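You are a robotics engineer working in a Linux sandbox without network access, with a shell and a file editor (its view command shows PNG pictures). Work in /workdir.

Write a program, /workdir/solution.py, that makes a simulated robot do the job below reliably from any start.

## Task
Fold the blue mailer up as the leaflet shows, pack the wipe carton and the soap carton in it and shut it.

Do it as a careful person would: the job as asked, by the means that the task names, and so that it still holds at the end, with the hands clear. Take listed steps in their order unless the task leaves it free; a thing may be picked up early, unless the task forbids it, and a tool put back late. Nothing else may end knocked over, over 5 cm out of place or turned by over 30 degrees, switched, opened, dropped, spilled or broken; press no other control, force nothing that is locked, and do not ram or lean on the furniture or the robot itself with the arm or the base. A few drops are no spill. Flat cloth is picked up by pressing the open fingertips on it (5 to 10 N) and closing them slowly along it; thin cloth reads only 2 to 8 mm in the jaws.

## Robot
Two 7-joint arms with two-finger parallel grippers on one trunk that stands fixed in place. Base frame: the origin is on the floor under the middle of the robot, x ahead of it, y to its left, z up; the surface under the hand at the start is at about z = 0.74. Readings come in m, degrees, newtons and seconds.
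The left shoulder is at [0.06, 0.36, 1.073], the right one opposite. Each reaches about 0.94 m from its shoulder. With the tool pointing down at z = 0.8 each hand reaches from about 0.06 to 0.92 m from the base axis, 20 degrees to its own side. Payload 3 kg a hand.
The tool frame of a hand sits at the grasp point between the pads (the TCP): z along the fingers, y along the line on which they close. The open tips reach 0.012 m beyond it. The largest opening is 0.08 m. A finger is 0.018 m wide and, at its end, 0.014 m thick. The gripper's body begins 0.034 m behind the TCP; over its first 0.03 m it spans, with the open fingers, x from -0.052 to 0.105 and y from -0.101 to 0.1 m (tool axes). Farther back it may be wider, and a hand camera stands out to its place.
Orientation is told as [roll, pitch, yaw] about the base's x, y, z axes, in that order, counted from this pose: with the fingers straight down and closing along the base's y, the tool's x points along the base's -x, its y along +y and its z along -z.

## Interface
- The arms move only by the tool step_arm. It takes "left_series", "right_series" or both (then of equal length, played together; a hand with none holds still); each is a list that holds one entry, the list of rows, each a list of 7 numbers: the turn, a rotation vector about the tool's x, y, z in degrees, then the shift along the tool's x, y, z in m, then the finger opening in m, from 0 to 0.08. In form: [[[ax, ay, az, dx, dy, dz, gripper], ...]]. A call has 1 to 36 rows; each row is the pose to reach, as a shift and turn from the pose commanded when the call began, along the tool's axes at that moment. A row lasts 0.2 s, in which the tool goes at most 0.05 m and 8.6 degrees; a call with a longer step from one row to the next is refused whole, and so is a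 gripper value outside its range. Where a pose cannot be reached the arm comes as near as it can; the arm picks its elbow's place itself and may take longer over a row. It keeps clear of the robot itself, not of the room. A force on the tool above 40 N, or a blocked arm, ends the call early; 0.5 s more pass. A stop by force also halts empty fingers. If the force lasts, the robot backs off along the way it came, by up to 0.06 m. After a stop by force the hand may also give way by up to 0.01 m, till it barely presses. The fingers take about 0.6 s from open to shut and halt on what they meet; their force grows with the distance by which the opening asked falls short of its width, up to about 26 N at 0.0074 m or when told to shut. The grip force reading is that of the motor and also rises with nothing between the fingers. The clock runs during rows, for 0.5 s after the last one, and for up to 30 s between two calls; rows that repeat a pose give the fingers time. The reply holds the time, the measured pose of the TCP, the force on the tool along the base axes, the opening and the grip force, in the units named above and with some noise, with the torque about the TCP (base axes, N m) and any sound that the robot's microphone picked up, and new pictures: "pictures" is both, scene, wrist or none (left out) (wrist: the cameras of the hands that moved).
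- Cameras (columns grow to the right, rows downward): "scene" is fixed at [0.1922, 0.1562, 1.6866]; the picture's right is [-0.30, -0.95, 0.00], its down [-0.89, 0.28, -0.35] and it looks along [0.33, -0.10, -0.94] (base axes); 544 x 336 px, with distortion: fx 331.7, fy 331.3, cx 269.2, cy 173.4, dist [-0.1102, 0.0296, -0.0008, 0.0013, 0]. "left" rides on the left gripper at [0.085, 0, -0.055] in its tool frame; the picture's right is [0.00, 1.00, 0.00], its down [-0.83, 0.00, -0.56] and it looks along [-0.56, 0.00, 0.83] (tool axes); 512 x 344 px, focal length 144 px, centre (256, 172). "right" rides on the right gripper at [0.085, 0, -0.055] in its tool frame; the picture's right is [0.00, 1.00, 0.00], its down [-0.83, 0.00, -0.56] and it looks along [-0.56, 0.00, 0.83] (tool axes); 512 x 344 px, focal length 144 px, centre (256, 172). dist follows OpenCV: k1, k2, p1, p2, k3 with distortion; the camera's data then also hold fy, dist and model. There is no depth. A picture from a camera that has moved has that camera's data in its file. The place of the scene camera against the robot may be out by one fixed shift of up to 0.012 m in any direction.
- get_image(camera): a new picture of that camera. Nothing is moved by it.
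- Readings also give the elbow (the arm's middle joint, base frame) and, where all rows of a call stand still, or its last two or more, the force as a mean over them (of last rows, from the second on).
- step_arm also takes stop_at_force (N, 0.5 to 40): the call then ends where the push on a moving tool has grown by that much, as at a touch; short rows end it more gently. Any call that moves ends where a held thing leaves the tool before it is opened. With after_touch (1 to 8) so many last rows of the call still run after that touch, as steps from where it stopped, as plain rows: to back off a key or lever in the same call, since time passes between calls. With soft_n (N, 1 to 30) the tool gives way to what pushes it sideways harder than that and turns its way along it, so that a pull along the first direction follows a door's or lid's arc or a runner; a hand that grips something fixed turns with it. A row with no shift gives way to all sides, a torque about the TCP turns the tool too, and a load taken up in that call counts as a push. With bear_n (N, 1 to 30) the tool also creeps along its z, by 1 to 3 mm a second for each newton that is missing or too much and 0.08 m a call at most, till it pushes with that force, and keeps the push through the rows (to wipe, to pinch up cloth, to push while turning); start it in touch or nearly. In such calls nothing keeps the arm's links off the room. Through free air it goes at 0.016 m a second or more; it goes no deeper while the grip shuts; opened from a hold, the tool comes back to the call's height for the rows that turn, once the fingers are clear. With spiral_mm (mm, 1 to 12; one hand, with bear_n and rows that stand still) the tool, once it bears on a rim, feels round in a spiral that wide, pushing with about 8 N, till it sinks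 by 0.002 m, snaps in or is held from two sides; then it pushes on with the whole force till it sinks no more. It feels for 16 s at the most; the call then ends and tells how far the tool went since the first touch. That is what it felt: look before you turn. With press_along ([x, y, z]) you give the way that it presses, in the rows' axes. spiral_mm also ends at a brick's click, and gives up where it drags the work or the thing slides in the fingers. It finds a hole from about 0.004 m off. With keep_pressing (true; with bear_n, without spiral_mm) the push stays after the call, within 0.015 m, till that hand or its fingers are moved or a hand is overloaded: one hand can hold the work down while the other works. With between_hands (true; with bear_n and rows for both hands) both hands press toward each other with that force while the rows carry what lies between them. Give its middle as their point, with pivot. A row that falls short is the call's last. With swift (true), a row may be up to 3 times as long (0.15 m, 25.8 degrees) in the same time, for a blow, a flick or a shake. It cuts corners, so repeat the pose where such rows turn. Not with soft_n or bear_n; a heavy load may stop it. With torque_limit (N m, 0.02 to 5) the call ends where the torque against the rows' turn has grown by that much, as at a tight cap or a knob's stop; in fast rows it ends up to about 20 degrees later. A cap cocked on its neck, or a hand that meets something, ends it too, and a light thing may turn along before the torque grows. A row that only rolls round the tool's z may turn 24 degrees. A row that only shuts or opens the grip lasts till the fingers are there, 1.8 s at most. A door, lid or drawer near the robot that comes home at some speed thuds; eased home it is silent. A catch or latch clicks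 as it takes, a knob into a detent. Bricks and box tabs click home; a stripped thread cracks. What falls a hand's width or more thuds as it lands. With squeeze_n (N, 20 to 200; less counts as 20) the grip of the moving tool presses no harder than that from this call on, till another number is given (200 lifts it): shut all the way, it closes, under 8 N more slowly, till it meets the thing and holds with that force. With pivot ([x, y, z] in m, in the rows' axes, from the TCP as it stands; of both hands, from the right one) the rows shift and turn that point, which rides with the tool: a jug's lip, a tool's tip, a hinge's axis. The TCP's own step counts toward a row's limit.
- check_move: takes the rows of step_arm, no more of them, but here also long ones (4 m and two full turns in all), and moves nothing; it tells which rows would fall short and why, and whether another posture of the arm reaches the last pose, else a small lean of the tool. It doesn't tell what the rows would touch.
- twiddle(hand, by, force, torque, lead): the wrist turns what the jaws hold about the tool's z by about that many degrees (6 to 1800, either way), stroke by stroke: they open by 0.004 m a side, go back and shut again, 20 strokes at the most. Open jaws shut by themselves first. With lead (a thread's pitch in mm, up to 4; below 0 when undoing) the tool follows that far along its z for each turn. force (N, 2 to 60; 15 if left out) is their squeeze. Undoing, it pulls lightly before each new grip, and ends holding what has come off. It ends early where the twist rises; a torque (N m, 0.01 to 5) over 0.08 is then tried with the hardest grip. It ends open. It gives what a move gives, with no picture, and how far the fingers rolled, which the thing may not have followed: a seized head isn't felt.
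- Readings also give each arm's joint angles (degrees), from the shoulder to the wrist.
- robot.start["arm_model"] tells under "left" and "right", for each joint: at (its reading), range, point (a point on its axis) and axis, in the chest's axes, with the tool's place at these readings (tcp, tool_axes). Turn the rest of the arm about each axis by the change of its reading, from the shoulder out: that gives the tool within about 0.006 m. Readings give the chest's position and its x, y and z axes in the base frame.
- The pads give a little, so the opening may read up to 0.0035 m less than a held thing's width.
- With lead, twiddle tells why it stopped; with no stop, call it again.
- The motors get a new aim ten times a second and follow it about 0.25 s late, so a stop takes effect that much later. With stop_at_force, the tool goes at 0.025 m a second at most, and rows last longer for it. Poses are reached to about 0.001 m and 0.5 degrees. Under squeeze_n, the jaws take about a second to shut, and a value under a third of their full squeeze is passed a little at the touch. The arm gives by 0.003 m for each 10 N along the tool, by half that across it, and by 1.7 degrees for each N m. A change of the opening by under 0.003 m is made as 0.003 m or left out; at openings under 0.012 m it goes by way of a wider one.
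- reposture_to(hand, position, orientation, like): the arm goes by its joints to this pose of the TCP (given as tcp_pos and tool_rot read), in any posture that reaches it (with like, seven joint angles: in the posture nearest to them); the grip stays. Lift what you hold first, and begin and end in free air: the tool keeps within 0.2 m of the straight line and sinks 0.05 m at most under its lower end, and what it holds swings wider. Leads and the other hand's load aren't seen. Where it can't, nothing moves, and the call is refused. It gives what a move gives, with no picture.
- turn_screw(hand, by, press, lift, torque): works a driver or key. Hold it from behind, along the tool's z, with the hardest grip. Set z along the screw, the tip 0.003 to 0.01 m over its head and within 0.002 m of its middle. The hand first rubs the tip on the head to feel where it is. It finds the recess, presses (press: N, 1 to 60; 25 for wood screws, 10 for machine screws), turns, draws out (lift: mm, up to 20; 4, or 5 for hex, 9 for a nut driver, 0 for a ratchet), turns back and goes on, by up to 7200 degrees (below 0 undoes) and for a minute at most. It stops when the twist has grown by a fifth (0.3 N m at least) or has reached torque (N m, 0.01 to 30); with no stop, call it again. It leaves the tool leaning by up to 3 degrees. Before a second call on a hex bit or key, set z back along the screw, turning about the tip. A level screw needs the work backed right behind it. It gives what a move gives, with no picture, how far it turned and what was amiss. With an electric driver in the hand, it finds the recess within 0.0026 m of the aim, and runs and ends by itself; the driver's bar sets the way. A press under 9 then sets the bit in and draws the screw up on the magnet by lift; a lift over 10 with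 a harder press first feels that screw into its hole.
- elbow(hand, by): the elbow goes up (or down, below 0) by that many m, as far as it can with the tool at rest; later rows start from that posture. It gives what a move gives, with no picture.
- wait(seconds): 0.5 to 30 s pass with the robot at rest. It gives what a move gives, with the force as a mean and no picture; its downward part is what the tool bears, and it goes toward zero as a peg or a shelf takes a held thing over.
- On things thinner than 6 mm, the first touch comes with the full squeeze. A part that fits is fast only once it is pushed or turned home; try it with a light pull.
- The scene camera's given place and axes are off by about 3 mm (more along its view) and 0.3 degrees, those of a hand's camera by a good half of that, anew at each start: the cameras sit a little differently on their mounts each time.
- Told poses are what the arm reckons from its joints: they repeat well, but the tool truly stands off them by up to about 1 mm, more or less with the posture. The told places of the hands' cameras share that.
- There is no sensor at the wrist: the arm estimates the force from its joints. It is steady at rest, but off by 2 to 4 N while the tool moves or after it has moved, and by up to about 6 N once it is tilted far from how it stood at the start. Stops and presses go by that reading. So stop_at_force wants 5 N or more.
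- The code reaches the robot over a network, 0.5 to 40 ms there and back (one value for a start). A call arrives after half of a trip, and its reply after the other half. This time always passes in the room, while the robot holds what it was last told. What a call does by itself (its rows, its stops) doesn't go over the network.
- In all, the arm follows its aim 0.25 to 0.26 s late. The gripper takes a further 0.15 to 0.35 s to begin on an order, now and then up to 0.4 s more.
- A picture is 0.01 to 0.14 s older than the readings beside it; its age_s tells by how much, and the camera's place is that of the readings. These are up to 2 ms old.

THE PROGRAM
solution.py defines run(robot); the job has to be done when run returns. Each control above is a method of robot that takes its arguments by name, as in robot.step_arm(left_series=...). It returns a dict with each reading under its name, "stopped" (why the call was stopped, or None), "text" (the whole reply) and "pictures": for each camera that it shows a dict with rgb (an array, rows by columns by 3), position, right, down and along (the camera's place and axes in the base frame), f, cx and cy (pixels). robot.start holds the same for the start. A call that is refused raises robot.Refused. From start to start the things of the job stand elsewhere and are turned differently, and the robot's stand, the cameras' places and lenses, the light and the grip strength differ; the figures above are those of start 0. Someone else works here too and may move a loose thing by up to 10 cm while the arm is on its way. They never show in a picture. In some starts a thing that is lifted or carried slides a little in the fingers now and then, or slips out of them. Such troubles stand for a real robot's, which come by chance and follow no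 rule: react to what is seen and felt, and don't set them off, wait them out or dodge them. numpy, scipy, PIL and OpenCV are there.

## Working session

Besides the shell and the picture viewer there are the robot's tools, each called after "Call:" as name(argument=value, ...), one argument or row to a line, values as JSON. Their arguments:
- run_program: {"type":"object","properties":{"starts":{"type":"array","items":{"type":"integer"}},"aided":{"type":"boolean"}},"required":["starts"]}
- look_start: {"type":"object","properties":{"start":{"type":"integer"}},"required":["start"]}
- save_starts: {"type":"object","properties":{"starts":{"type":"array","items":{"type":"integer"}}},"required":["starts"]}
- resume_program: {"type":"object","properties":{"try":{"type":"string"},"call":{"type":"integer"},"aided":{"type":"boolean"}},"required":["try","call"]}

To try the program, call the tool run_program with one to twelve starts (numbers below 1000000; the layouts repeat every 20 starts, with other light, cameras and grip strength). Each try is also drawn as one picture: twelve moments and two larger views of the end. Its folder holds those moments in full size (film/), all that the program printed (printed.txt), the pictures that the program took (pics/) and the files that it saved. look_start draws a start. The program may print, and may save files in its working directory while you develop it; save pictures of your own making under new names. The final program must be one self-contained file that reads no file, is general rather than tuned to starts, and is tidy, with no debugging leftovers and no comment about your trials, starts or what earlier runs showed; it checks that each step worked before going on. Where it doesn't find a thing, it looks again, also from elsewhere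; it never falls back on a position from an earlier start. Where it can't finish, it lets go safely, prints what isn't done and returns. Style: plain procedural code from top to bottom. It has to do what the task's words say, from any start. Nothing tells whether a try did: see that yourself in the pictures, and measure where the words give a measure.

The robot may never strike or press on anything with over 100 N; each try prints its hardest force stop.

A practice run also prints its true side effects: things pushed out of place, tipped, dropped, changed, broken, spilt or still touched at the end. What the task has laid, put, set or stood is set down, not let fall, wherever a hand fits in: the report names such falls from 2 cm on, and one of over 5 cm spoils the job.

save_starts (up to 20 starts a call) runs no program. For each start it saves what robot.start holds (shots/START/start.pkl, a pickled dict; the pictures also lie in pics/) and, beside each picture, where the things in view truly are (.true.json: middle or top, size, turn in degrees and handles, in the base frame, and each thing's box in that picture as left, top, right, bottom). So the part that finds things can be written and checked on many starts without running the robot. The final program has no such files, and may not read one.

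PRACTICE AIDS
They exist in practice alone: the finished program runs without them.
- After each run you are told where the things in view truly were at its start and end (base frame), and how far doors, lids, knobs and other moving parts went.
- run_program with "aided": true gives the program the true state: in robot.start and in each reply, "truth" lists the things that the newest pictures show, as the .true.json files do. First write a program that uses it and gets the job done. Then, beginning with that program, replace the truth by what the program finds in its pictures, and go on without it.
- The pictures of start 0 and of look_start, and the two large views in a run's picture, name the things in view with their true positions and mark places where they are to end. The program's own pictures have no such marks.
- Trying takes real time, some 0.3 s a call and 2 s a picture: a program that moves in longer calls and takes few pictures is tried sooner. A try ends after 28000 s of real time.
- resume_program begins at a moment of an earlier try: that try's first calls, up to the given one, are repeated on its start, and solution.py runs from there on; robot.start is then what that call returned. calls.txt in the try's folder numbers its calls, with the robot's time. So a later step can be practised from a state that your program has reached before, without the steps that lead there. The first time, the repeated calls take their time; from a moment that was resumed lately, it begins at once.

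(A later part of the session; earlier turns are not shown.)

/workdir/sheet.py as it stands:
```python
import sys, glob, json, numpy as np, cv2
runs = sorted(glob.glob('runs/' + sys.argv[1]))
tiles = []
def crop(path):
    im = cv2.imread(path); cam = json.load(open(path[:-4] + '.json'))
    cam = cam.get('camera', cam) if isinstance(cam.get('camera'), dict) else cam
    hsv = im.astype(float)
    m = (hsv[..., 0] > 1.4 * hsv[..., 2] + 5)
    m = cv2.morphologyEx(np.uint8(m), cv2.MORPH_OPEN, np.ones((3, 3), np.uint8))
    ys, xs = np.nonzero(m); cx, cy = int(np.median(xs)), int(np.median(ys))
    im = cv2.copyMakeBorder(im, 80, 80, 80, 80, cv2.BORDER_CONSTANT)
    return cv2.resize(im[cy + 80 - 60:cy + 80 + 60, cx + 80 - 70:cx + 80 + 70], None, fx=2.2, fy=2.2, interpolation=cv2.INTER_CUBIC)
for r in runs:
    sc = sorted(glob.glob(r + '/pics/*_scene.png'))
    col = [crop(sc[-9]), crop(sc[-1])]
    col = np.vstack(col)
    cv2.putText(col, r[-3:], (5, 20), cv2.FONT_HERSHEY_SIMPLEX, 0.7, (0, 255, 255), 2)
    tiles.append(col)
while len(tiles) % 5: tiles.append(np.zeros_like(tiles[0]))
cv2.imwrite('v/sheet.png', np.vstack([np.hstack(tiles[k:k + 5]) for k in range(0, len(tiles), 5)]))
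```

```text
truly, at the end (base frame, m): blue mailer right wall top middle [0.439, -0.097, 0.805], turned to 88.0 degrees (shut 90.0, open 0.0); blue mailer left wall top middle [0.434, 0.103, 0.805], turned to 89.0 degrees (shut 90.0, open 0.0); blue mailer right outer wall middle [0.439, -0.1, 0.773], turned to 89.6 degrees (shut 90.0, open 0.0); blue mailer left outer wall middle [0.434, 0.107, 0.773], turned to 89.6 degrees (shut 90.0, open 0.0); blue mailer right lid wing middle [0.438, -0.089, 0.779], turned to 89.6 degrees (shut 90.0, open 0.0); blue mailer right inner wall middle [0.438, -0.093, 0.774], turned to 91.4 degrees (shut 90.0, open 0.0); blue mailer left inner wall middle [0.434, 0.1, 0.774], turned to 90.4 degrees (shut 90.0, open 0.0); blue mailer lid middle [0.436, 0.003, 0.802], turned to 90.9 degrees (shut 90.0, open 0.0); blue mailer front wall middle [0.372, 0.002, 0.773], turned to 89.3 degrees (shut 90.0, open 0.0); blue mailer back wall middle [0.499, 0.005, 0.773], turned to 91.2 degrees (shut 90.0, open 0.0); yellow t-shirt middle [0.621, 0.45, 0.772], its own corners (two of the hem, then the upper outer ends) [[0.542, 0.445, 0.741], [0.614, 0.454, 0.741], [0.67, 0.351, 0.741], [0.566, 0.526, 0.741]], the middle of its top edge [0.705, 0.427, 0.745], 20% lying open
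truly, parts that move: blue mailer left inner wall turns from 90 (shut) to 0 (open) degrees: 0 at the start, 0 to 110.3 on the way, 90.4 at the end; blue mailer left wall top turns from 90 (shut) to 0 (open) degrees: 0 at the start, -0.5 to 98.4 on the way, 89 at the end; blue mailer left outer wall turns from 90 (shut) to 0 (open) degrees: 0 at the start, 0 to 90.4 on the way, 89.6 at the end; blue mailer left back ear turns from 90 (shut) to 0 (open) degrees: 0 at the start, -3 to 143.5 on the way, 89.6 at the end; blue mailer left front ear turns from 90 (shut) to 0 (open) degrees: -0 at the start, -14 to 143.7 on the way, 89.6 at the end; blue mailer left lid wing turns from 90 (shut) to 0 (open) degrees: 0 at the start, 0 to 154.7 on the way, 89.7 at the end; blue mailer back wall turns from 90 (shut) to 0 (open) degrees: -0 at the start, -0 to 136.6 on the way, 91.2 at the end; blue mailer front wall turns from 90 (shut) to 0 (open) degrees: 0 at the start, 0 to 142.9 on the way, 89.3 at the end
Trying to pack the soap carton: the soap carton is no longer where it was
The mailer is folded, packed and shut.

start 436: the program ran to its end; ended at 837 s after 409 calls; force stops 0; side effects: none; picture: runs/083_start436/film.png
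truly, at the start (base frame, m): blue mailer middle [0.418, -0.028, 0.741], turned -97.0 degrees; wipe carton middle [0.588, 0.191, 0.749], turned 104.0 degrees; blue mailer inside top [0.422, -0.028, 0.743], turned -97.0 degrees; soap carton middle [0.556, -0.284, 0.749], turned -175.0 degrees; blue mailer left inner wall middle [0.443, 0.175, 0.741], turned to 0.0 degrees (shut 90.0, open 0.0); blue mailer left wall top middle [0.439, 0.141, 0.741], turned to 0.0 degrees (shut 90.0, open 0.0); blue mailer left outer wall middle [0.434, 0.106, 0.741], turned to 0.0 degrees (shut 90.0, open 0.0); blue mailer left back ear middle [0.527, 0.088, 0.741], turned to 0.0 degrees (shut 90.0, open 0.0); yellow t-shirt middle [0.521, 0.4, 0.772], its own corners (two of the hem, then the upper outer ends) [[0.442, 0.395, 0.741], [0.514, 0.404, 0.741], [0.57, 0.301, 0.741], [0.466, 0.476, 0.741]], the middle of its top edge [0.605, 0.377, 0.745], 20% lying open; blue mailer right lid wing middle [0.593, -0.166, 0.741], turned to 0.0 degrees (shut 90.0, open 0.0); blue mailer right back ear middle [0.495, -0.167, 0.741], turned to 0.0 degrees (shut 90.0, open 0.0); blue mailer left front ear middle [0.34, 0.111, 0.741], turned to -0.0 degrees (shut 90.0, open 0.0); blue mailer left lid wing middle [0.621, 0.063, 0.741], turned to 0.0 degrees (shut 90.0, open 0.0); blue mailer right inner wall middle [0.392, -0.23, 0.741], turned to 0.0 degrees (shut 90.0, open 0.0); blue mailer right wall top middle [0.397, -0.196, 0.741], turned to 0.0 degrees (shut 90.0, open 0.0); blue mailer right outer wall middle [0.401, -0.162, 0.741], turned to 0.0 degrees (shut 90.0, open 0.0)
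truly, at the end (base frame, m): blue mailer right wall top middle [0.436, -0.087, 0.805], turned to 88.0 degrees (shut 90.0, open 0.0); blue mailer left wall top middle [0.439, 0.113, 0.805], turned to 90.0 degrees (shut 90.0, open 0.0); blue mailer right outer wall middle [0.436, -0.091, 0.773], turned to 89.6 degrees (shut 90.0, open 0.0); blue mailer left outer wall middle [0.439, 0.116, 0.773], turned to 89.6 degrees (shut 90.0, open 0.0); blue mailer right inner wall middle [0.436, -0.084, 0.774], turned to 91.4 degrees (shut 90.0, open 0.0); blue mailer left inner wall middle [0.439, 0.109, 0.773], turned to 89.4 degrees (shut 90.0, open 0.0); yellow t-shirt middle [0.521, 0.4, 0.772], its own corners (two of the hem, then the upper outer ends) [[0.442, 0.395, 0.741], [0.514, 0.404, 0.741], [0.57, 0.301, 0.741], [0.466, 0.476, 0.741]], the middle of its top edge [0.605, 0.377, 0.745], 20% lying open; blue mailer lid middle [0.438, 0.013, 0.802], turned to 90.9 degrees (shut 90.0, open 0.0); blue mailer front wall middle [0.373, 0.014, 0.773], turned to 89.2 degrees (shut 90.0, open 0.0); folded yellow t-shirt middle [0.548, 0.661, 0.771], turned -89.0 degrees
truly, parts that move: blue mailer left inner wall turns from 90 (shut) to 0 (open) degrees: 0 at the start, 0 to 109.5 on the way, 89.4 at the end; blue mailer left wall top turns from 90 (shut) to 0 (open) degrees: 0 at the start, -0.3 to 98.1 on the way, 90 at the end; blue mailer left outer wall turns from 90 (shut) to 0 (open) degrees: 0 at the start, -0.4 to 90 on the way, 89.6 at the end; blue mailer left back ear turns from 90 (shut) to 0 (open) degrees: 0 at the start, -3.1 to 142.7 on the way, 89.6 at the end; blue mailer right lid wing turns from 90 (shut) to 0 (open) degrees: 0 at the start, 0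 to 155.5 on the way, 90.5 at the end; blue mailer right back ear turns from 90 (shut) to 0 (open) degrees: 0 at the start, -1.3 to 143.1 on the way, 89.6 at the end; blue mailer left front ear turns from 90 (shut) to 0 (open) degrees: -0 at the start, -18.4 to 145.7 on the way, 89.6 at the end; blue mailer left lid wing turns from 90 (shut) to 0 (open) degrees: 0 at the start, 0 to 154.8 on the way, 90.1 at the end
The mailer is folded, packed and shut.

start 437: the program ran to its end; ended at 724 s after 349 calls; force stops 0; side effects: none; picture: runs/083_start437/film.png
truly, at the start (base frame, m): blue mailer middle [0.458, 0.027, 0.741], turned -109.0 degrees; wipe carton middle [0.642, 0.2, 0.749], turned -64.0 degrees; blue mailer inside top [0.462, 0.026, 0.743], turned -109.0 degrees; soap carton middle [0.648, -0.26, 0.749], turned -12.0 degrees; blue mailer left inner wall middle [0.523, 0.221, 0.741], turned to 0.0 degrees (shut 90.0, open 0.0); blue mailer left wall top middle [0.512, 0.188, 0.741], turned to 0.0 degrees (shut 90.0, open 0.0); blue mailer left outer wall middle [0.501, 0.155, 0.741], turned to 0.0 degrees (shut 90.0, open 0.0); blue mailer left back ear middle [0.588, 0.119, 0.741], turned to 0.0 degrees (shut 90.0, open 0.0); blue mailer right lid wing middle [0.602, -0.143, 0.741], turned to 0.0 degrees (shut 90.0, open 0.0); blue mailer left front ear middle [0.41, 0.179, 0.741], turned to -0.0 degrees (shut 90.0, open 0.0); yellow t-shirt middle [0.571, 0.4, 0.772], its own corners (two of the hem, then the upper outer ends) [[0.492, 0.395, 0.741], [0.564, 0.404, 0.741], [0.62, 0.301, 0.741], [0.516, 0.476, 0.741]], the middle of its top edge [0.655, 0.377, 0.745], 20% lying open; blue mailer right back ear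 middle [0.507, -0.125, 0.741], turned to 0.0 degrees (shut 90.0, open 0.0); blue mailer left lid wing middle [0.676, 0.076, 0.741], turned to 0.0 degrees (shut 90.0, open 0.0); blue mailer tuck flap middle [0.723, -0.062, 0.741], turned to -0.0 degrees (shut 90.0, open 0.0); blue mailer back wall middle [0.549, -0.003, 0.741], turned to -0.0 degrees (shut 90.0, open 0.0); blue mailer front wall middle [0.368, 0.057, 0.741], turned to 0.0 degrees (shut 90.0, open 0.0)
truly, at the end (base frame, m): blue mailer left wall top middle [0.428, 0.118, 0.805], turned to 90.3 degrees (shut 90.0, open 0.0); blue mailer right wall top middle [0.42, -0.082, 0.805], turned to 88.1 degrees (shut 90.0, open 0.0); blue mailer right outer wall middle [0.42, -0.086, 0.773], turned to 89.6 degrees (shut 90.0, open 0.0); blue mailer left outer wall middle [0.428, 0.121, 0.773], turned to 89.6 degrees (shut 90.0, open 0.0); blue mailer right lid wing middle [0.421, -0.074, 0.779], turned to 89.1 degrees (shut 90.0, open 0.0); blue mailer right inner wall middle [0.421, -0.078, 0.774], turned to 91.3 degrees (shut 90.0, open 0.0); blue mailer left inner wall middle [0.428, 0.114, 0.773], turned to 89.1 degrees (shut 90.0, open 0.0); yellow t-shirt middle [0.571, 0.4, 0.772], its own corners (two of the hem, then the upper outer ends) [[0.492, 0.395, 0.741], [0.564, 0.404, 0.741], [0.62, 0.301, 0.741], [0.516, 0.476, 0.741]], the middle of its top edge [0.655, 0.377, 0.745], 20% lying open; blue mailer lid middle [0.424, 0.018, 0.802], turned to 90.9 degrees (shut 90.0, open 0.0); blue mailer front wall middle [0.36, 0.02, 0.773], turned to 89.2 degrees (shut 90.0, open 0.0); blue mailer back wall middle [0.487, 0.015, 0.773], turned to 91.2 degrees (shut 90.0, open 0.0)
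truly, parts that move: blue mailer left inner wall turns from 90 (shut) to 0 (open) degrees: 0 at the start, 0 to 101.7 on the way, 89.1 at the end; blue mailer left wall top turns from 90 (shut) to 0 (open) degrees: 0 at the start, -0.4 to 94.5 on the way, 90.3 at the end; blue mailer left outer wall turns from 90 (shut) to 0 (open) degrees: 0 at the start, 0 to 90 on the way, 89.6 at the end; blue mailer left back ear turns from 90 (shut) to 0 (open) degrees: 0 at the start, -3.2 to 143.4 on the way, 89.6 at the end; blue mailer right lid wing turns from 90 (shut) to 0 (open) degrees: 0 at the start, 0 to 153.4 on the way, 89.1 at the end; blue mailer left front ear turns from 90 (shut) to 0 (open) degrees: -0 at the start, -14.3 to 143.7 on the way, 89.6 at the end; blue mailer right back ear turns from 90 (shut) to 0 (open) degrees: 0 at the start, -1.2 to 142.8 on the way, 89.6 at the end; blue mailer left lid wing turns from 90 (shut) to 0 (open) degrees: 0 at the start, 0 to 154.4 on the way, 89.5 at the end
The mailer is folded, packed and shut.

start 438: the program ran to its end; ended at 881 s after 431 calls; force stops 0; side effects: none; picture: runs/083_start438/film.png
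truly, at the start (base frame, m): blue mailer middle [0.419, 0.086, 0.741], turned -104.0 degrees; wipe carton middle [0.641, 0.312, 0.749], turned 44.0 degrees; blue mailer inside top [0.423, 0.085, 0.743], turned -104.0 degrees; soap carton middle [0.57, -0.183, 0.749], turned 164.0 degrees; blue mailer right outer wall middle [0.387, -0.045, 0.741], turned to 0.0 degrees (shut 90.0, open 0.0); blue mailer right wall top middle [0.378, -0.079, 0.741], turned to 0.0 degrees (shut 90.0, open 0.0); blue mailer right inner wall middle [0.37, -0.113, 0.741], turned to -0.0 degrees (shut 90.0, open 0.0); blue mailer left wall top middle [0.46, 0.251, 0.741], turned to 0.0 degrees (shut 90.0, open 0.0); blue mailer left inner wall middle [0.468, 0.284, 0.741], turned to 0.0 degrees (shut 90.0, open 0.0); blue mailer left outer wall middle [0.451, 0.217, 0.741], turned to 0.0 degrees (shut 90.0, open 0.0); blue mailer right back ear middle [0.48, -0.062, 0.741], turned to 0.0 degrees (shut 90.0, open 0.0); blue mailer left back ear middle [0.541, 0.188, 0.741], turned to 0.0 degrees (shut 90.0, open 0.0); blue mailer right front ear middle [0.297, -0.017, 0.741], turned to -0.0 degrees (shut 90.0, open 0.0); blue mailer left front ear middle [0.358, 0.233, 0.741], turned to -0.0 degrees (shut 90.0, open 0.0); blue mailer back wall middle [0.512, 0.063, 0.741], turned to 0.0 degrees (shut 90.0, open 0.0); blue mailer right lid wing middle [0.577, -0.072, 0.742], turned to 0.0 degrees (shut 90.0, open 0.0)
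truly, at the end (base frame, m): blue mailer right wall top middle [0.428, -0.101, 0.805], turned to 87.9 degrees (shut 90.0, open 0.0); blue mailer left wall top middle [0.426, 0.099, 0.805], turned to 88.6 degrees (shut 90.0, open 0.0); blue mailer right outer wall middle [0.428, -0.105, 0.773], turned to 89.6 degrees (shut 90.0, open 0.0); blue mailer left outer wall middle [0.426, 0.102, 0.773], turned to 89.6 degrees (shut 90.0, open 0.0); blue mailer right inner wall middle [0.428, -0.098, 0.774], turned to 91.4 degrees (shut 90.0, open 0.0); blue mailer left inner wall middle [0.426, 0.095, 0.774], turned to 90.7 degrees (shut 90.0, open 0.0); blue mailer lid middle [0.427, -0.001, 0.802], turned to 90.9 degrees (shut 90.0, open 0.0); blue mailer tuck flap middle [0.367, -0.002, 0.772], turned to 90.4 degrees (shut 90.0, open 0.0); blue mailer front wall middle [0.363, -0.002, 0.773], turned to 89.2 degrees (shut 90.0, open 0.0); blue mailer back wall middle [0.49, -0.001, 0.773], turned to 91.2 degrees (shut 90.0, open 0.0); yellow t-shirt middle [0.521, 0.499, 0.772], its own corners (two of the hem, then the upper outer ends) [[0.442, 0.495, 0.741], [0.514, 0.503, 0.741], [0.57, 0.401, 0.741], [0.466, 0.576, 0.741]], the middle of its top edge [0.605, 0.477, 0.745], 20% lying open
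truly, parts that move: blue mailer right outer wall turns from 90 (shut) to 0 (open) degrees: 0 at the start, 0 to 90.5 on the way, 89.6 at the end; blue mailer right wall top turns from 90 (shut) to 0 (open) degrees: 0 at the start, -0.3 to 96 on the way, 87.9 at the end; blue mailer right inner wall turns from 90 (shut) to 0 (open) degrees: -0 at the start, -0 to 110.4 on the way, 91.4 at the end; blue mailer left wall top turns from 90 (shut) to 0 (open) degrees: 0 at the start, -0.3 to 98.1 on the way, 88.6 at the end; blue mailer left inner wall turns from 90 (shut) to 0 (open) degrees: 0 at the start, 0 to 106 on the way, 90.7 at the end; blue mailer left outer wall turns from 90 (shut) to 0 (open) degrees: 0 at the start, 0 to 90.4 on the way, 89.6 at the end; blue mailer right back ear turns from 90 (shut) to 0 (open) degrees: 0 at the start, -2.8 to 144.2 on the way, 89.6 at the end; blue mailer left back ear turns from 90 (shut) to 0 (open) degrees: 0 at the start, -1.2 to 142.5 on the way, 89.6 at the end
Trying to fold the left ears: stopped in row 17 (left hand): the arm was blocked (arm near the robot's body); the commanded pose is now the measured one
The mailer is folded, packed and shut.

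start 439: the program ran to its end; ended at 744 s after 358 calls; force stops 0; side effects: none; picture: runs/083_start439/film.png
truly, at the start (base frame, m): blue mailer middle [0.449, 0.002, 0.741], turned -109.0 degrees; wipe carton middle [0.65, 0.205, 0.749], turned 92.0 degrees; blue mailer inside top [0.453, 0.001, 0.743], turned -109.0 degrees; soap carton middle [0.677, -0.283, 0.749], turned -10.0 degrees; blue mailer left inner wall middle [0.517, 0.195, 0.741], turned to 0.0 degrees (shut 90.0, open 0.0); blue mailer left wall top middle [0.505, 0.163, 0.741], turned to 0.0 degrees (shut 90.0, open 0.0); blue mailer left outer wall middle [0.494, 0.13, 0.741], turned to 0.0 degrees (shut 90.0, open 0.0); blue mailer left back ear middle [0.58, 0.092, 0.741], turned to 0.0 degrees (shut 90.0, open 0.0); blue mailer right lid wing middle [0.59, -0.17, 0.741], turned to 0.0 degrees (shut 90.0, open 0.0); yellow t-shirt middle [0.571, 0.399, 0.772], its own corners (two of the hem, then the upper outer ends) [[0.492, 0.395, 0.741], [0.564, 0.403, 0.741], [0.62, 0.301, 0.741], [0.516, 0.476, 0.741]], the middle of its top edge [0.655, 0.377, 0.745], 20% lying open; blue mailer left front ear middle [0.403, 0.155, 0.741], turned to -0.0 degrees (shut 90.0, open 0.0); blue mailer left lid wing middle [0.667, 0.048, 0.741], turned to 0.0 degrees (shut 90.0, open 0.0); blue mailer right back ear middle [0.495, -0.15, 0.741], turned to 0.0 degrees (shut 90.0, open 0.0); blue mailer tuck flap middle [0.713, -0.091, 0.741], turned to -0.0 degrees (shut 90.0, open 0.0); blue mailer lid middle [0.627, -0.061, 0.741], turned to -0.0 degrees (shut 90.0, open 0.0); blue mailer back wall middle [0.539, -0.029, 0.741], turned to -0.0 degrees (shut 90.0, open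 0.0)
truly, at the end (base frame, m): blue mailer left wall top middle [0.438, 0.106, 0.805], turned to 89.8 degrees (shut 90.0, open 0.0); blue mailer right wall top middle [0.434, -0.094, 0.805], turned to 89.4 degrees (shut 90.0, open 0.0); blue mailer left outer wall middle [0.438, 0.11, 0.773], turned to 89.6 degrees (shut 90.0, open 0.0); blue mailer right outer wall middle [0.434, -0.097, 0.773], turned to 89.6 degrees (shut 90.0, open 0.0); blue mailer left inner wall middle [0.438, 0.102, 0.774], turned to 89.6 degrees (shut 90.0, open 0.0); blue mailer right inner wall middle [0.434, -0.09, 0.774], turned to 89.9 degrees (shut 90.0, open 0.0); yellow t-shirt middle [0.571, 0.399, 0.772], its own corners (two of the hem, then the upper outer ends) [[0.492, 0.395, 0.741], [0.564, 0.403, 0.741], [0.62, 0.301, 0.741], [0.516, 0.476, 0.741]], the middle of its top edge [0.655, 0.377, 0.745], 20% lying open; blue mailer lid middle [0.436, 0.006, 0.803], turned to 90.1 degrees (shut 90.0, open 0.0); blue mailer front wall middle [0.372, 0.007, 0.773], turned to 89.2 degrees (shut 90.0, open 0.0); blue mailer back wall middle [0.499, 0.005, 0.773], turned to 91.2 degrees (shut 90.0, open 0.0)
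truly, parts that move: blue mailer left inner wall turns from 90 (shut) to 0 (open) degrees: 0 at the start, 0 to 107 on the way, 89.6 at the end; blue mailer left wall top turns from 90 (shut) to 0 (open) degrees: 0 at the start, -0.4 to 98.1 on the way, 89.8 at the end; blue mailer left outer wall turns from 90 (shut) to 0 (open) degrees: 0 at the start, -0.1 to 89.9 on the way, 89.6 at the end; blue mailer left back ear turns from 90 (shut) to 0 (open) degrees: 0 at the start, -3 to 144.1 on the way, 89.6 at the end; blue mailer right lid wing turns from 90 (shut) to 0 (open) degrees: 0 at the start, 0 to 153.2 on the way, 89.2 at the end; blue mailer left front ear turns from 90 (shut) to 0 (open) degrees: -0 at the start, -16.1 to 146.1 on the way, 89.6 at the end; blue mailer left lid wing turns from 90 (shut) to 0 (open) degrees: 0 at the start, 0 to 154.9 on the way, 89.9 at the end; blue mailer right back ear turns from 90 (shut) to 0 (open) degrees: 0 at the start, -1.2 to 143.3 on the way, 89.6 at the end
The mailer is folded, packed and shut.
```

```bash
cd /workdir && python3 sheet.py '083*' && ls -la v/sheet.png
```

```text
-rw-r--r-- 1 agent agent 1952523 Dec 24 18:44 v/sheet.png
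```

View /workdir/v/sheet.png

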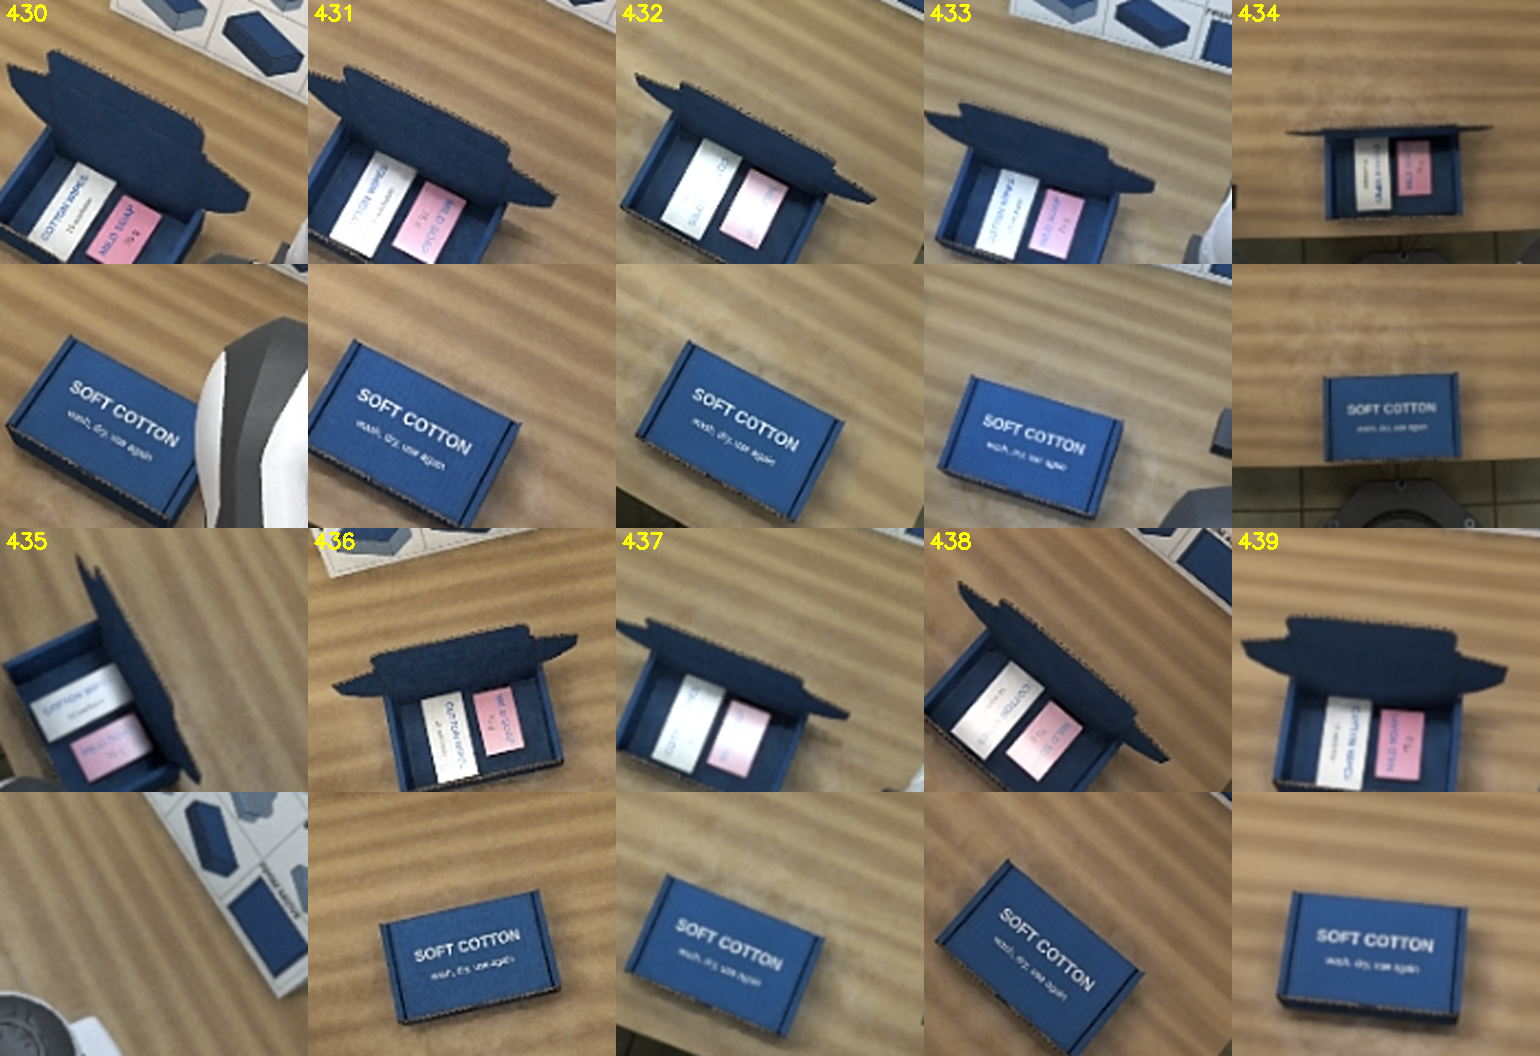

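View /workdir/runs/083_start435/film.png

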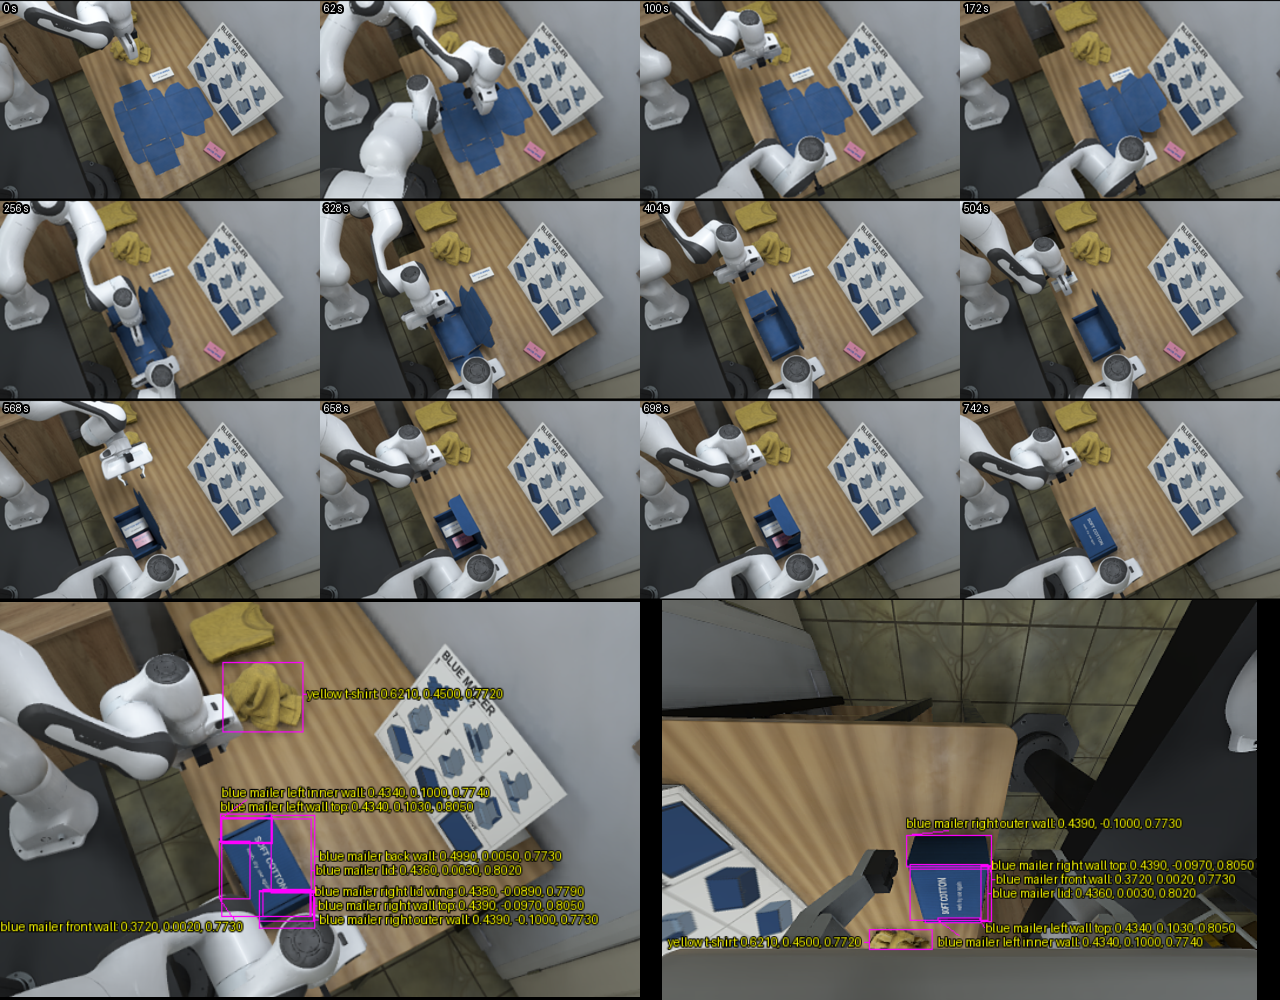

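```bash
cd /workdir && grep -n -i -E "stop|reach|block" runs/083_start43[148]/calls.txt | cut -c1-260 | head -20; head -5 runs/083_start434/calls.txt | cut -c1-200
```

```text
1 9.2 s step_arm
2 9.3 s get_image
3 9.3 s get_image
4 9.3 s get_image
5 13.6 s step_arm
```

Call:
run_program(
  starts=[420,421,422,423,424,425,426,427,428,429],
)

```text
start 420: the program ran to its end; ended at 846 s after 415 calls; force stops 0; side effects: none; picture: runs/084_start420/film.png
truly, at the start (base frame, m): blue mailer middle [0.433, 0.154, 0.741], turned -115.0 degrees; wipe carton middle [0.698, 0.298, 0.749], turned -179.0 degrees; blue mailer inside top [0.437, 0.152, 0.743], turned -115.0 degrees; soap carton middle [0.604, -0.175, 0.749], turned -128.0 degrees; blue mailer left inner wall middle [0.518, 0.339, 0.741], turned to 0.0 degrees (shut 90.0, open 0.0); blue mailer left wall top middle [0.504, 0.308, 0.741], turned to 0.0 degrees (shut 90.0, open 0.0); yellow t-shirt middle [0.571, 0.5, 0.772], its own corners (two of the hem, then the upper outer ends) [[0.492, 0.495, 0.741], [0.564, 0.504, 0.741], [0.62, 0.401, 0.741], [0.516, 0.576, 0.741]], the middle of its top edge [0.655, 0.477, 0.745], 20% lying open; blue mailer left outer wall middle [0.489, 0.276, 0.741], turned to 0.0 degrees (shut 90.0, open 0.0); blue mailer left back ear middle [0.572, 0.231, 0.741], turned to 0.0 degrees (shut 90.0, open 0.0); blue mailer right back ear middle [0.465, -0.003, 0.741], turned to 0.0 degrees (shut 90.0, open 0.0); blue mailer left front ear middle [0.401, 0.31, 0.741], turned to -0.0 degrees (shut 90.0, open 0.0); blue mailer right lid wing middle [0.558, -0.031, 0.741], turned to 0.0 degrees (shut 90.0, open 0.0); blue mailer right wall top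 middle [0.362, -0.001, 0.741], turned to 0.0 degrees (shut 90.0, open 0.0); blue mailer right inner wall middle [0.348, -0.032, 0.741], turned to 0.0 degrees (shut 90.0, open 0.0); blue mailer right outer wall middle [0.376, 0.031, 0.741], turned to 0.0 degrees (shut 90.0, open 0.0); blue mailer left lid wing middle [0.654, 0.179, 0.741], turned to 0.0 degrees (shut 90.0, open 0.0)
truly, at the end (base frame, m): blue mailer right wall top middle [0.426, -0.101, 0.805], turned to 87.7 degrees (shut 90.0, open 0.0); blue mailer left wall top middle [0.423, 0.099, 0.805], turned to 89.5 degrees (shut 90.0, open 0.0); blue mailer right outer wall middle [0.426, -0.104, 0.773], turned to 89.6 degrees (shut 90.0, open 0.0); blue mailer left outer wall middle [0.423, 0.103, 0.773], turned to 89.6 degrees (shut 90.0, open 0.0); blue mailer right inner wall middle [0.426, -0.097, 0.774], turned to 91.7 degrees (shut 90.0, open 0.0); blue mailer left inner wall middle [0.424, 0.095, 0.774], turned to 89.8 degrees (shut 90.0, open 0.0); blue mailer lid middle [0.425, -0.001, 0.802], turned to 90.9 degrees (shut 90.0, open 0.0); blue mailer front wall middle [0.36, -0.002, 0.773], turned to 89.3 degrees (shut 90.0, open 0.0); blue mailer back wall middle [0.488, 0.0, 0.773], turned to 91.1 degrees (shut 90.0, open 0.0); yellow t-shirt middle [0.571, 0.5, 0.772], its own corners (two of the hem, then the upper outer ends) [[0.492, 0.495, 0.741], [0.564, 0.504, 0.741], [0.62, 0.401, 0.741], [0.516, 0.576, 0.741]], the middle of its top edge [0.655, 0.477, 0.745], 20% lying open
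truly, parts that move: blue mailer left inner wall turns from 90 (shut) to 0 (open) degrees: 0 at the start, 0 to 106 on the way, 89.8 at the end; blue mailer left wall top turns from 90 (shut) to 0 (open) degrees: 0 at the start, -0.2 to 98.1 on the way, 89.5 at the end; blue mailer left outer wall turns from 90 (shut) to 0 (open) degrees: 0 at the start, 0 to 89.8 on the way, 89.6 at the end; blue mailer left back ear turns from 90 (shut) to 0 (open) degrees: 0 at the start, -1.2 to 143.8 on the way, 89.6 at the end; blue mailer right back ear turns from 90 (shut) to 0 (open) degrees: 0 at the start, -3 to 142.8 on the way, 89.6 at the end; blue mailer left front ear turns from 90 (shut) to 0 (open) degrees: -0 at the start, -13.5 to 144.5 on the way, 89.6 at the end; blue mailer right lid wing turns from 90 (shut) to 0 (open) degrees: 0 at the start, 0 to 154.5 on the way, 89.8 at the end; blue mailer right wall top turns from 90 (shut) to 0 (open) degrees: 0 at the start, -0.3 to 97.2 on the way, 87.7 at the end
The mailer is folded, packed and shut.

start 421: the program ran to its end; ended at 742 s after 355 calls; force stops 1, the hardest at 40 N; side effects: none; picture: runs/084_start421/film.png
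truly, at the start (base frame, m): blue mailer middle [0.437, -0.04, 0.741], turned -78.0 degrees; wipe carton middle [0.692, 0.226, 0.749], turned 105.0 degrees; blue mailer inside top [0.441, -0.039, 0.743], turned -78.0 degrees; soap carton middle [0.655, -0.265, 0.749], turned 4.0 degrees; blue mailer left lid wing middle [0.6, 0.112, 0.741], turned to 0.0 degrees (shut 90.0, open 0.0); yellow t-shirt middle [0.571, 0.4, 0.772], its own corners (two of the hem, then the upper outer ends) [[0.492, 0.395, 0.741], [0.564, 0.404, 0.741], [0.62, 0.301, 0.741], [0.516, 0.476, 0.741]], the middle of its top edge [0.655, 0.377, 0.745], 20% lying open; blue mailer right back ear middle [0.556, -0.147, 0.741], turned to 0.0 degrees (shut 90.0, open 0.0); blue mailer right inner wall middle [0.479, -0.24, 0.741], turned to 0.0 degrees (shut 90.0, open 0.0); blue mailer right wall top middle [0.472, -0.206, 0.741], turned to 0.0 degrees (shut 90.0, open 0.0); blue mailer left back ear middle [0.503, 0.105, 0.741], turned to 0.0 degrees (shut 90.0, open 0.0); blue mailer right outer wall middle [0.465, -0.172, 0.741], turned to 0.0 degrees (shut 90.0, open 0.0); blue mailer right lid wing middle [0.647, -0.114, 0.741], turned to 0.0 degrees (shut 90.0, open 0.0); blue mailer lid middle [0.622, -0.001, 0.741], turned to -0.0 degrees (shut 90.0, open 0.0); blue mailer left inner wall middle [0.395, 0.16, 0.741], turned to 0.0 degrees (shut 90.0, open 0.0); blue mailer tuck flap middle [0.711, 0.018, 0.741], turned to -0.0 degrees (shut 90.0, open 0.0); blue mailer left wall top middle [0.402, 0.126, 0.741], turned to 0.0 degrees (shut 90.0, open 0.0)
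truly, at the end (base frame, m): blue mailer left wall top middle [0.433, 0.104, 0.805], turned to 88.7 degrees (shut 90.0, open 0.0); blue mailer right wall top middle [0.436, -0.096, 0.805], turned to 87.6 degrees (shut 90.0, open 0.0); blue mailer left outer wall middle [0.433, 0.107, 0.773], turned to 89.6 degrees (shut 90.0, open 0.0); blue mailer right outer wall middle [0.436, -0.1, 0.773], turned to 89.6 degrees (shut 90.0, open 0.0); blue mailer left inner wall middle [0.433, 0.1, 0.774], turned to 90.7 degrees (shut 90.0, open 0.0); blue mailer right lid wing middle [0.436, -0.089, 0.779], turned to 89.1 degrees (shut 90.0, open 0.0); blue mailer right inner wall middle [0.436, -0.093, 0.774], turned to 91.8 degrees (shut 90.0, open 0.0); yellow t-shirt middle [0.571, 0.4, 0.772], its own corners (two of the hem, then the upper outer ends) [[0.492, 0.395, 0.741], [0.564, 0.404, 0.741], [0.62, 0.301, 0.741], [0.516, 0.476, 0.741]], the middle of its top edge [0.655, 0.377, 0.745], 20% lying open; blue mailer lid middle [0.435, 0.004, 0.802], turned to 90.9 degrees (shut 90.0, open 0.0); blue mailer front wall middle [0.37, 0.003, 0.773], turned to 89.2 degrees (shut 90.0, open 0.0); blue mailer back wall middle [0.498, 0.005, 0.773], turned to 91.2 degrees (shut 90.0, open 0.0)
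truly, parts that move: blue mailer left lid wing turns from 90 (shut) to 0 (open) degrees: 0 at the start, 0 to 154.4 on the way, 89.7 at the end; blue mailer right back ear turns from 90 (shut) to 0 (open) degrees: 0 at the start, -1.2 to 143.1 on the way, 89.6 at the end; blue mailer right inner wall turns from 90 (shut) to 0 (open) degrees: 0 at the start, 0 to 108.5 on the way, 91.8 at the end; blue mailer right wall top turns from 90 (shut) to 0 (open) degrees: 0 at the start, -0.4 to 92.6 on the way, 87.6 at the end; blue mailer left back ear turns from 90 (shut) to 0 (open) degrees: 0 at the start, -3.2 to 144.2 on the way, 89.6 at the end; blue mailer right outer wall turns from 90 (shut) to 0 (open) degrees: 0 at the start, 0 to 89.9 on the way, 89.6 at the end; blue mailer right lid wing turns from 90 (shut) to 0 (open) degrees: 0 at the start, 0 to 153.4 on the way, 89.1 at the end; blue mailer lid turns from 90 (shut) to 0 (open) degrees: -0 at the start, -1.8 to 90.9 on the way, 90.9 at the end
The mailer is folded, packed and shut.

start 422: the program ran to its end; ended at 929 s after 482 calls; force stops 0; side effects: none; picture: runs/084_start422/film.png
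truly, at the start (base frame, m): blue mailer middle [0.413, 0.049, 0.741], turned -89.0 degrees; wipe carton middle [0.625, 0.256, 0.749], turned 4.0 degrees; blue mailer inside top [0.417, 0.049, 0.743], turned -89.0 degrees; soap carton middle [0.554, -0.228, 0.749], turned -51.0 degrees; blue mailer right lid wing middle [0.605, -0.065, 0.741], turned to 0.0 degrees (shut 90.0, open 0.0); blue mailer right back ear middle [0.509, -0.079, 0.741], turned to 0.0 degrees (shut 90.0, open 0.0); blue mailer right inner wall middle [0.415, -0.155, 0.741], turned to 0.0 degrees (shut 90.0, open 0.0); blue mailer left lid wing middle [0.603, 0.166, 0.741], turned to 0.0 degrees (shut 90.0, open 0.0); blue mailer right wall top middle [0.415, -0.121, 0.741], turned to 0.0 degrees (shut 90.0, open 0.0); blue mailer right outer wall middle [0.414, -0.086, 0.741], turned to 0.0 degrees (shut 90.0, open 0.0); blue mailer left back ear middle [0.506, 0.178, 0.741], turned to 0.0 degrees (shut 90.0, open 0.0); yellow t-shirt middle [0.521, 0.449, 0.772], its own corners (two of the hem, then the upper outer ends) [[0.442, 0.445, 0.741], [0.514, 0.453, 0.741], [0.57, 0.351, 0.741], [0.466, 0.526, 0.741]], the middle of its top edge [0.605, 0.427, 0.745], 20% lying open; blue mailer lid middle [0.603, 0.051, 0.741], turned to 0.0 degrees (shut 90.0, open 0.0); blue mailer tuck flap middle [0.693, 0.051, 0.741], turned to -0.0 degrees (shut 90.0, open 0.0); mailer leaflet middle [0.835, 0.014, 0.873], turned -92.0 degrees; blue mailer back wall middle [0.509, 0.05, 0.741], turned to -0.0 degrees (shut 90.0, open 0.0)
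truly, at the end (base frame, m): blue mailer left wall top middle [0.422, 0.1, 0.805], turned to 89.5 degrees (shut 90.0, open 0.0); blue mailer right wall top middle [0.422, -0.1, 0.805], turned to 88.6 degrees (shut 90.0, open 0.0); blue mailer left outer wall middle [0.422, 0.103, 0.773], turned to 89.6 degrees (shut 90.0, open 0.0); blue mailer right outer wall middle [0.422, -0.104, 0.773], turned to 89.6 degrees (shut 90.0, open 0.0); blue mailer left lid wing middle [0.422, 0.092, 0.779], turned to 89.8 degrees (shut 90.0, open 0.0); blue mailer left inner wall middle [0.422, 0.096, 0.774], turned to 89.9 degrees (shut 90.0, open 0.0); blue mailer right inner wall middle [0.422, -0.097, 0.774], turned to 90.7 degrees (shut 90.0, open 0.0); yellow t-shirt middle [0.521, 0.449, 0.772], its own corners (two of the hem, then the upper outer ends) [[0.442, 0.445, 0.741], [0.514, 0.453, 0.741], [0.57, 0.351, 0.741], [0.466, 0.526, 0.741]], the middle of its top edge [0.605, 0.427, 0.745], 20% lying open; blue mailer lid middle [0.422, 0.0, 0.802], turned to 90.9 degrees (shut 90.0, open 0.0); blue mailer front wall middle [0.357, 0.0, 0.773], turned to 89.3 degrees (shut 90.0, open 0.0)
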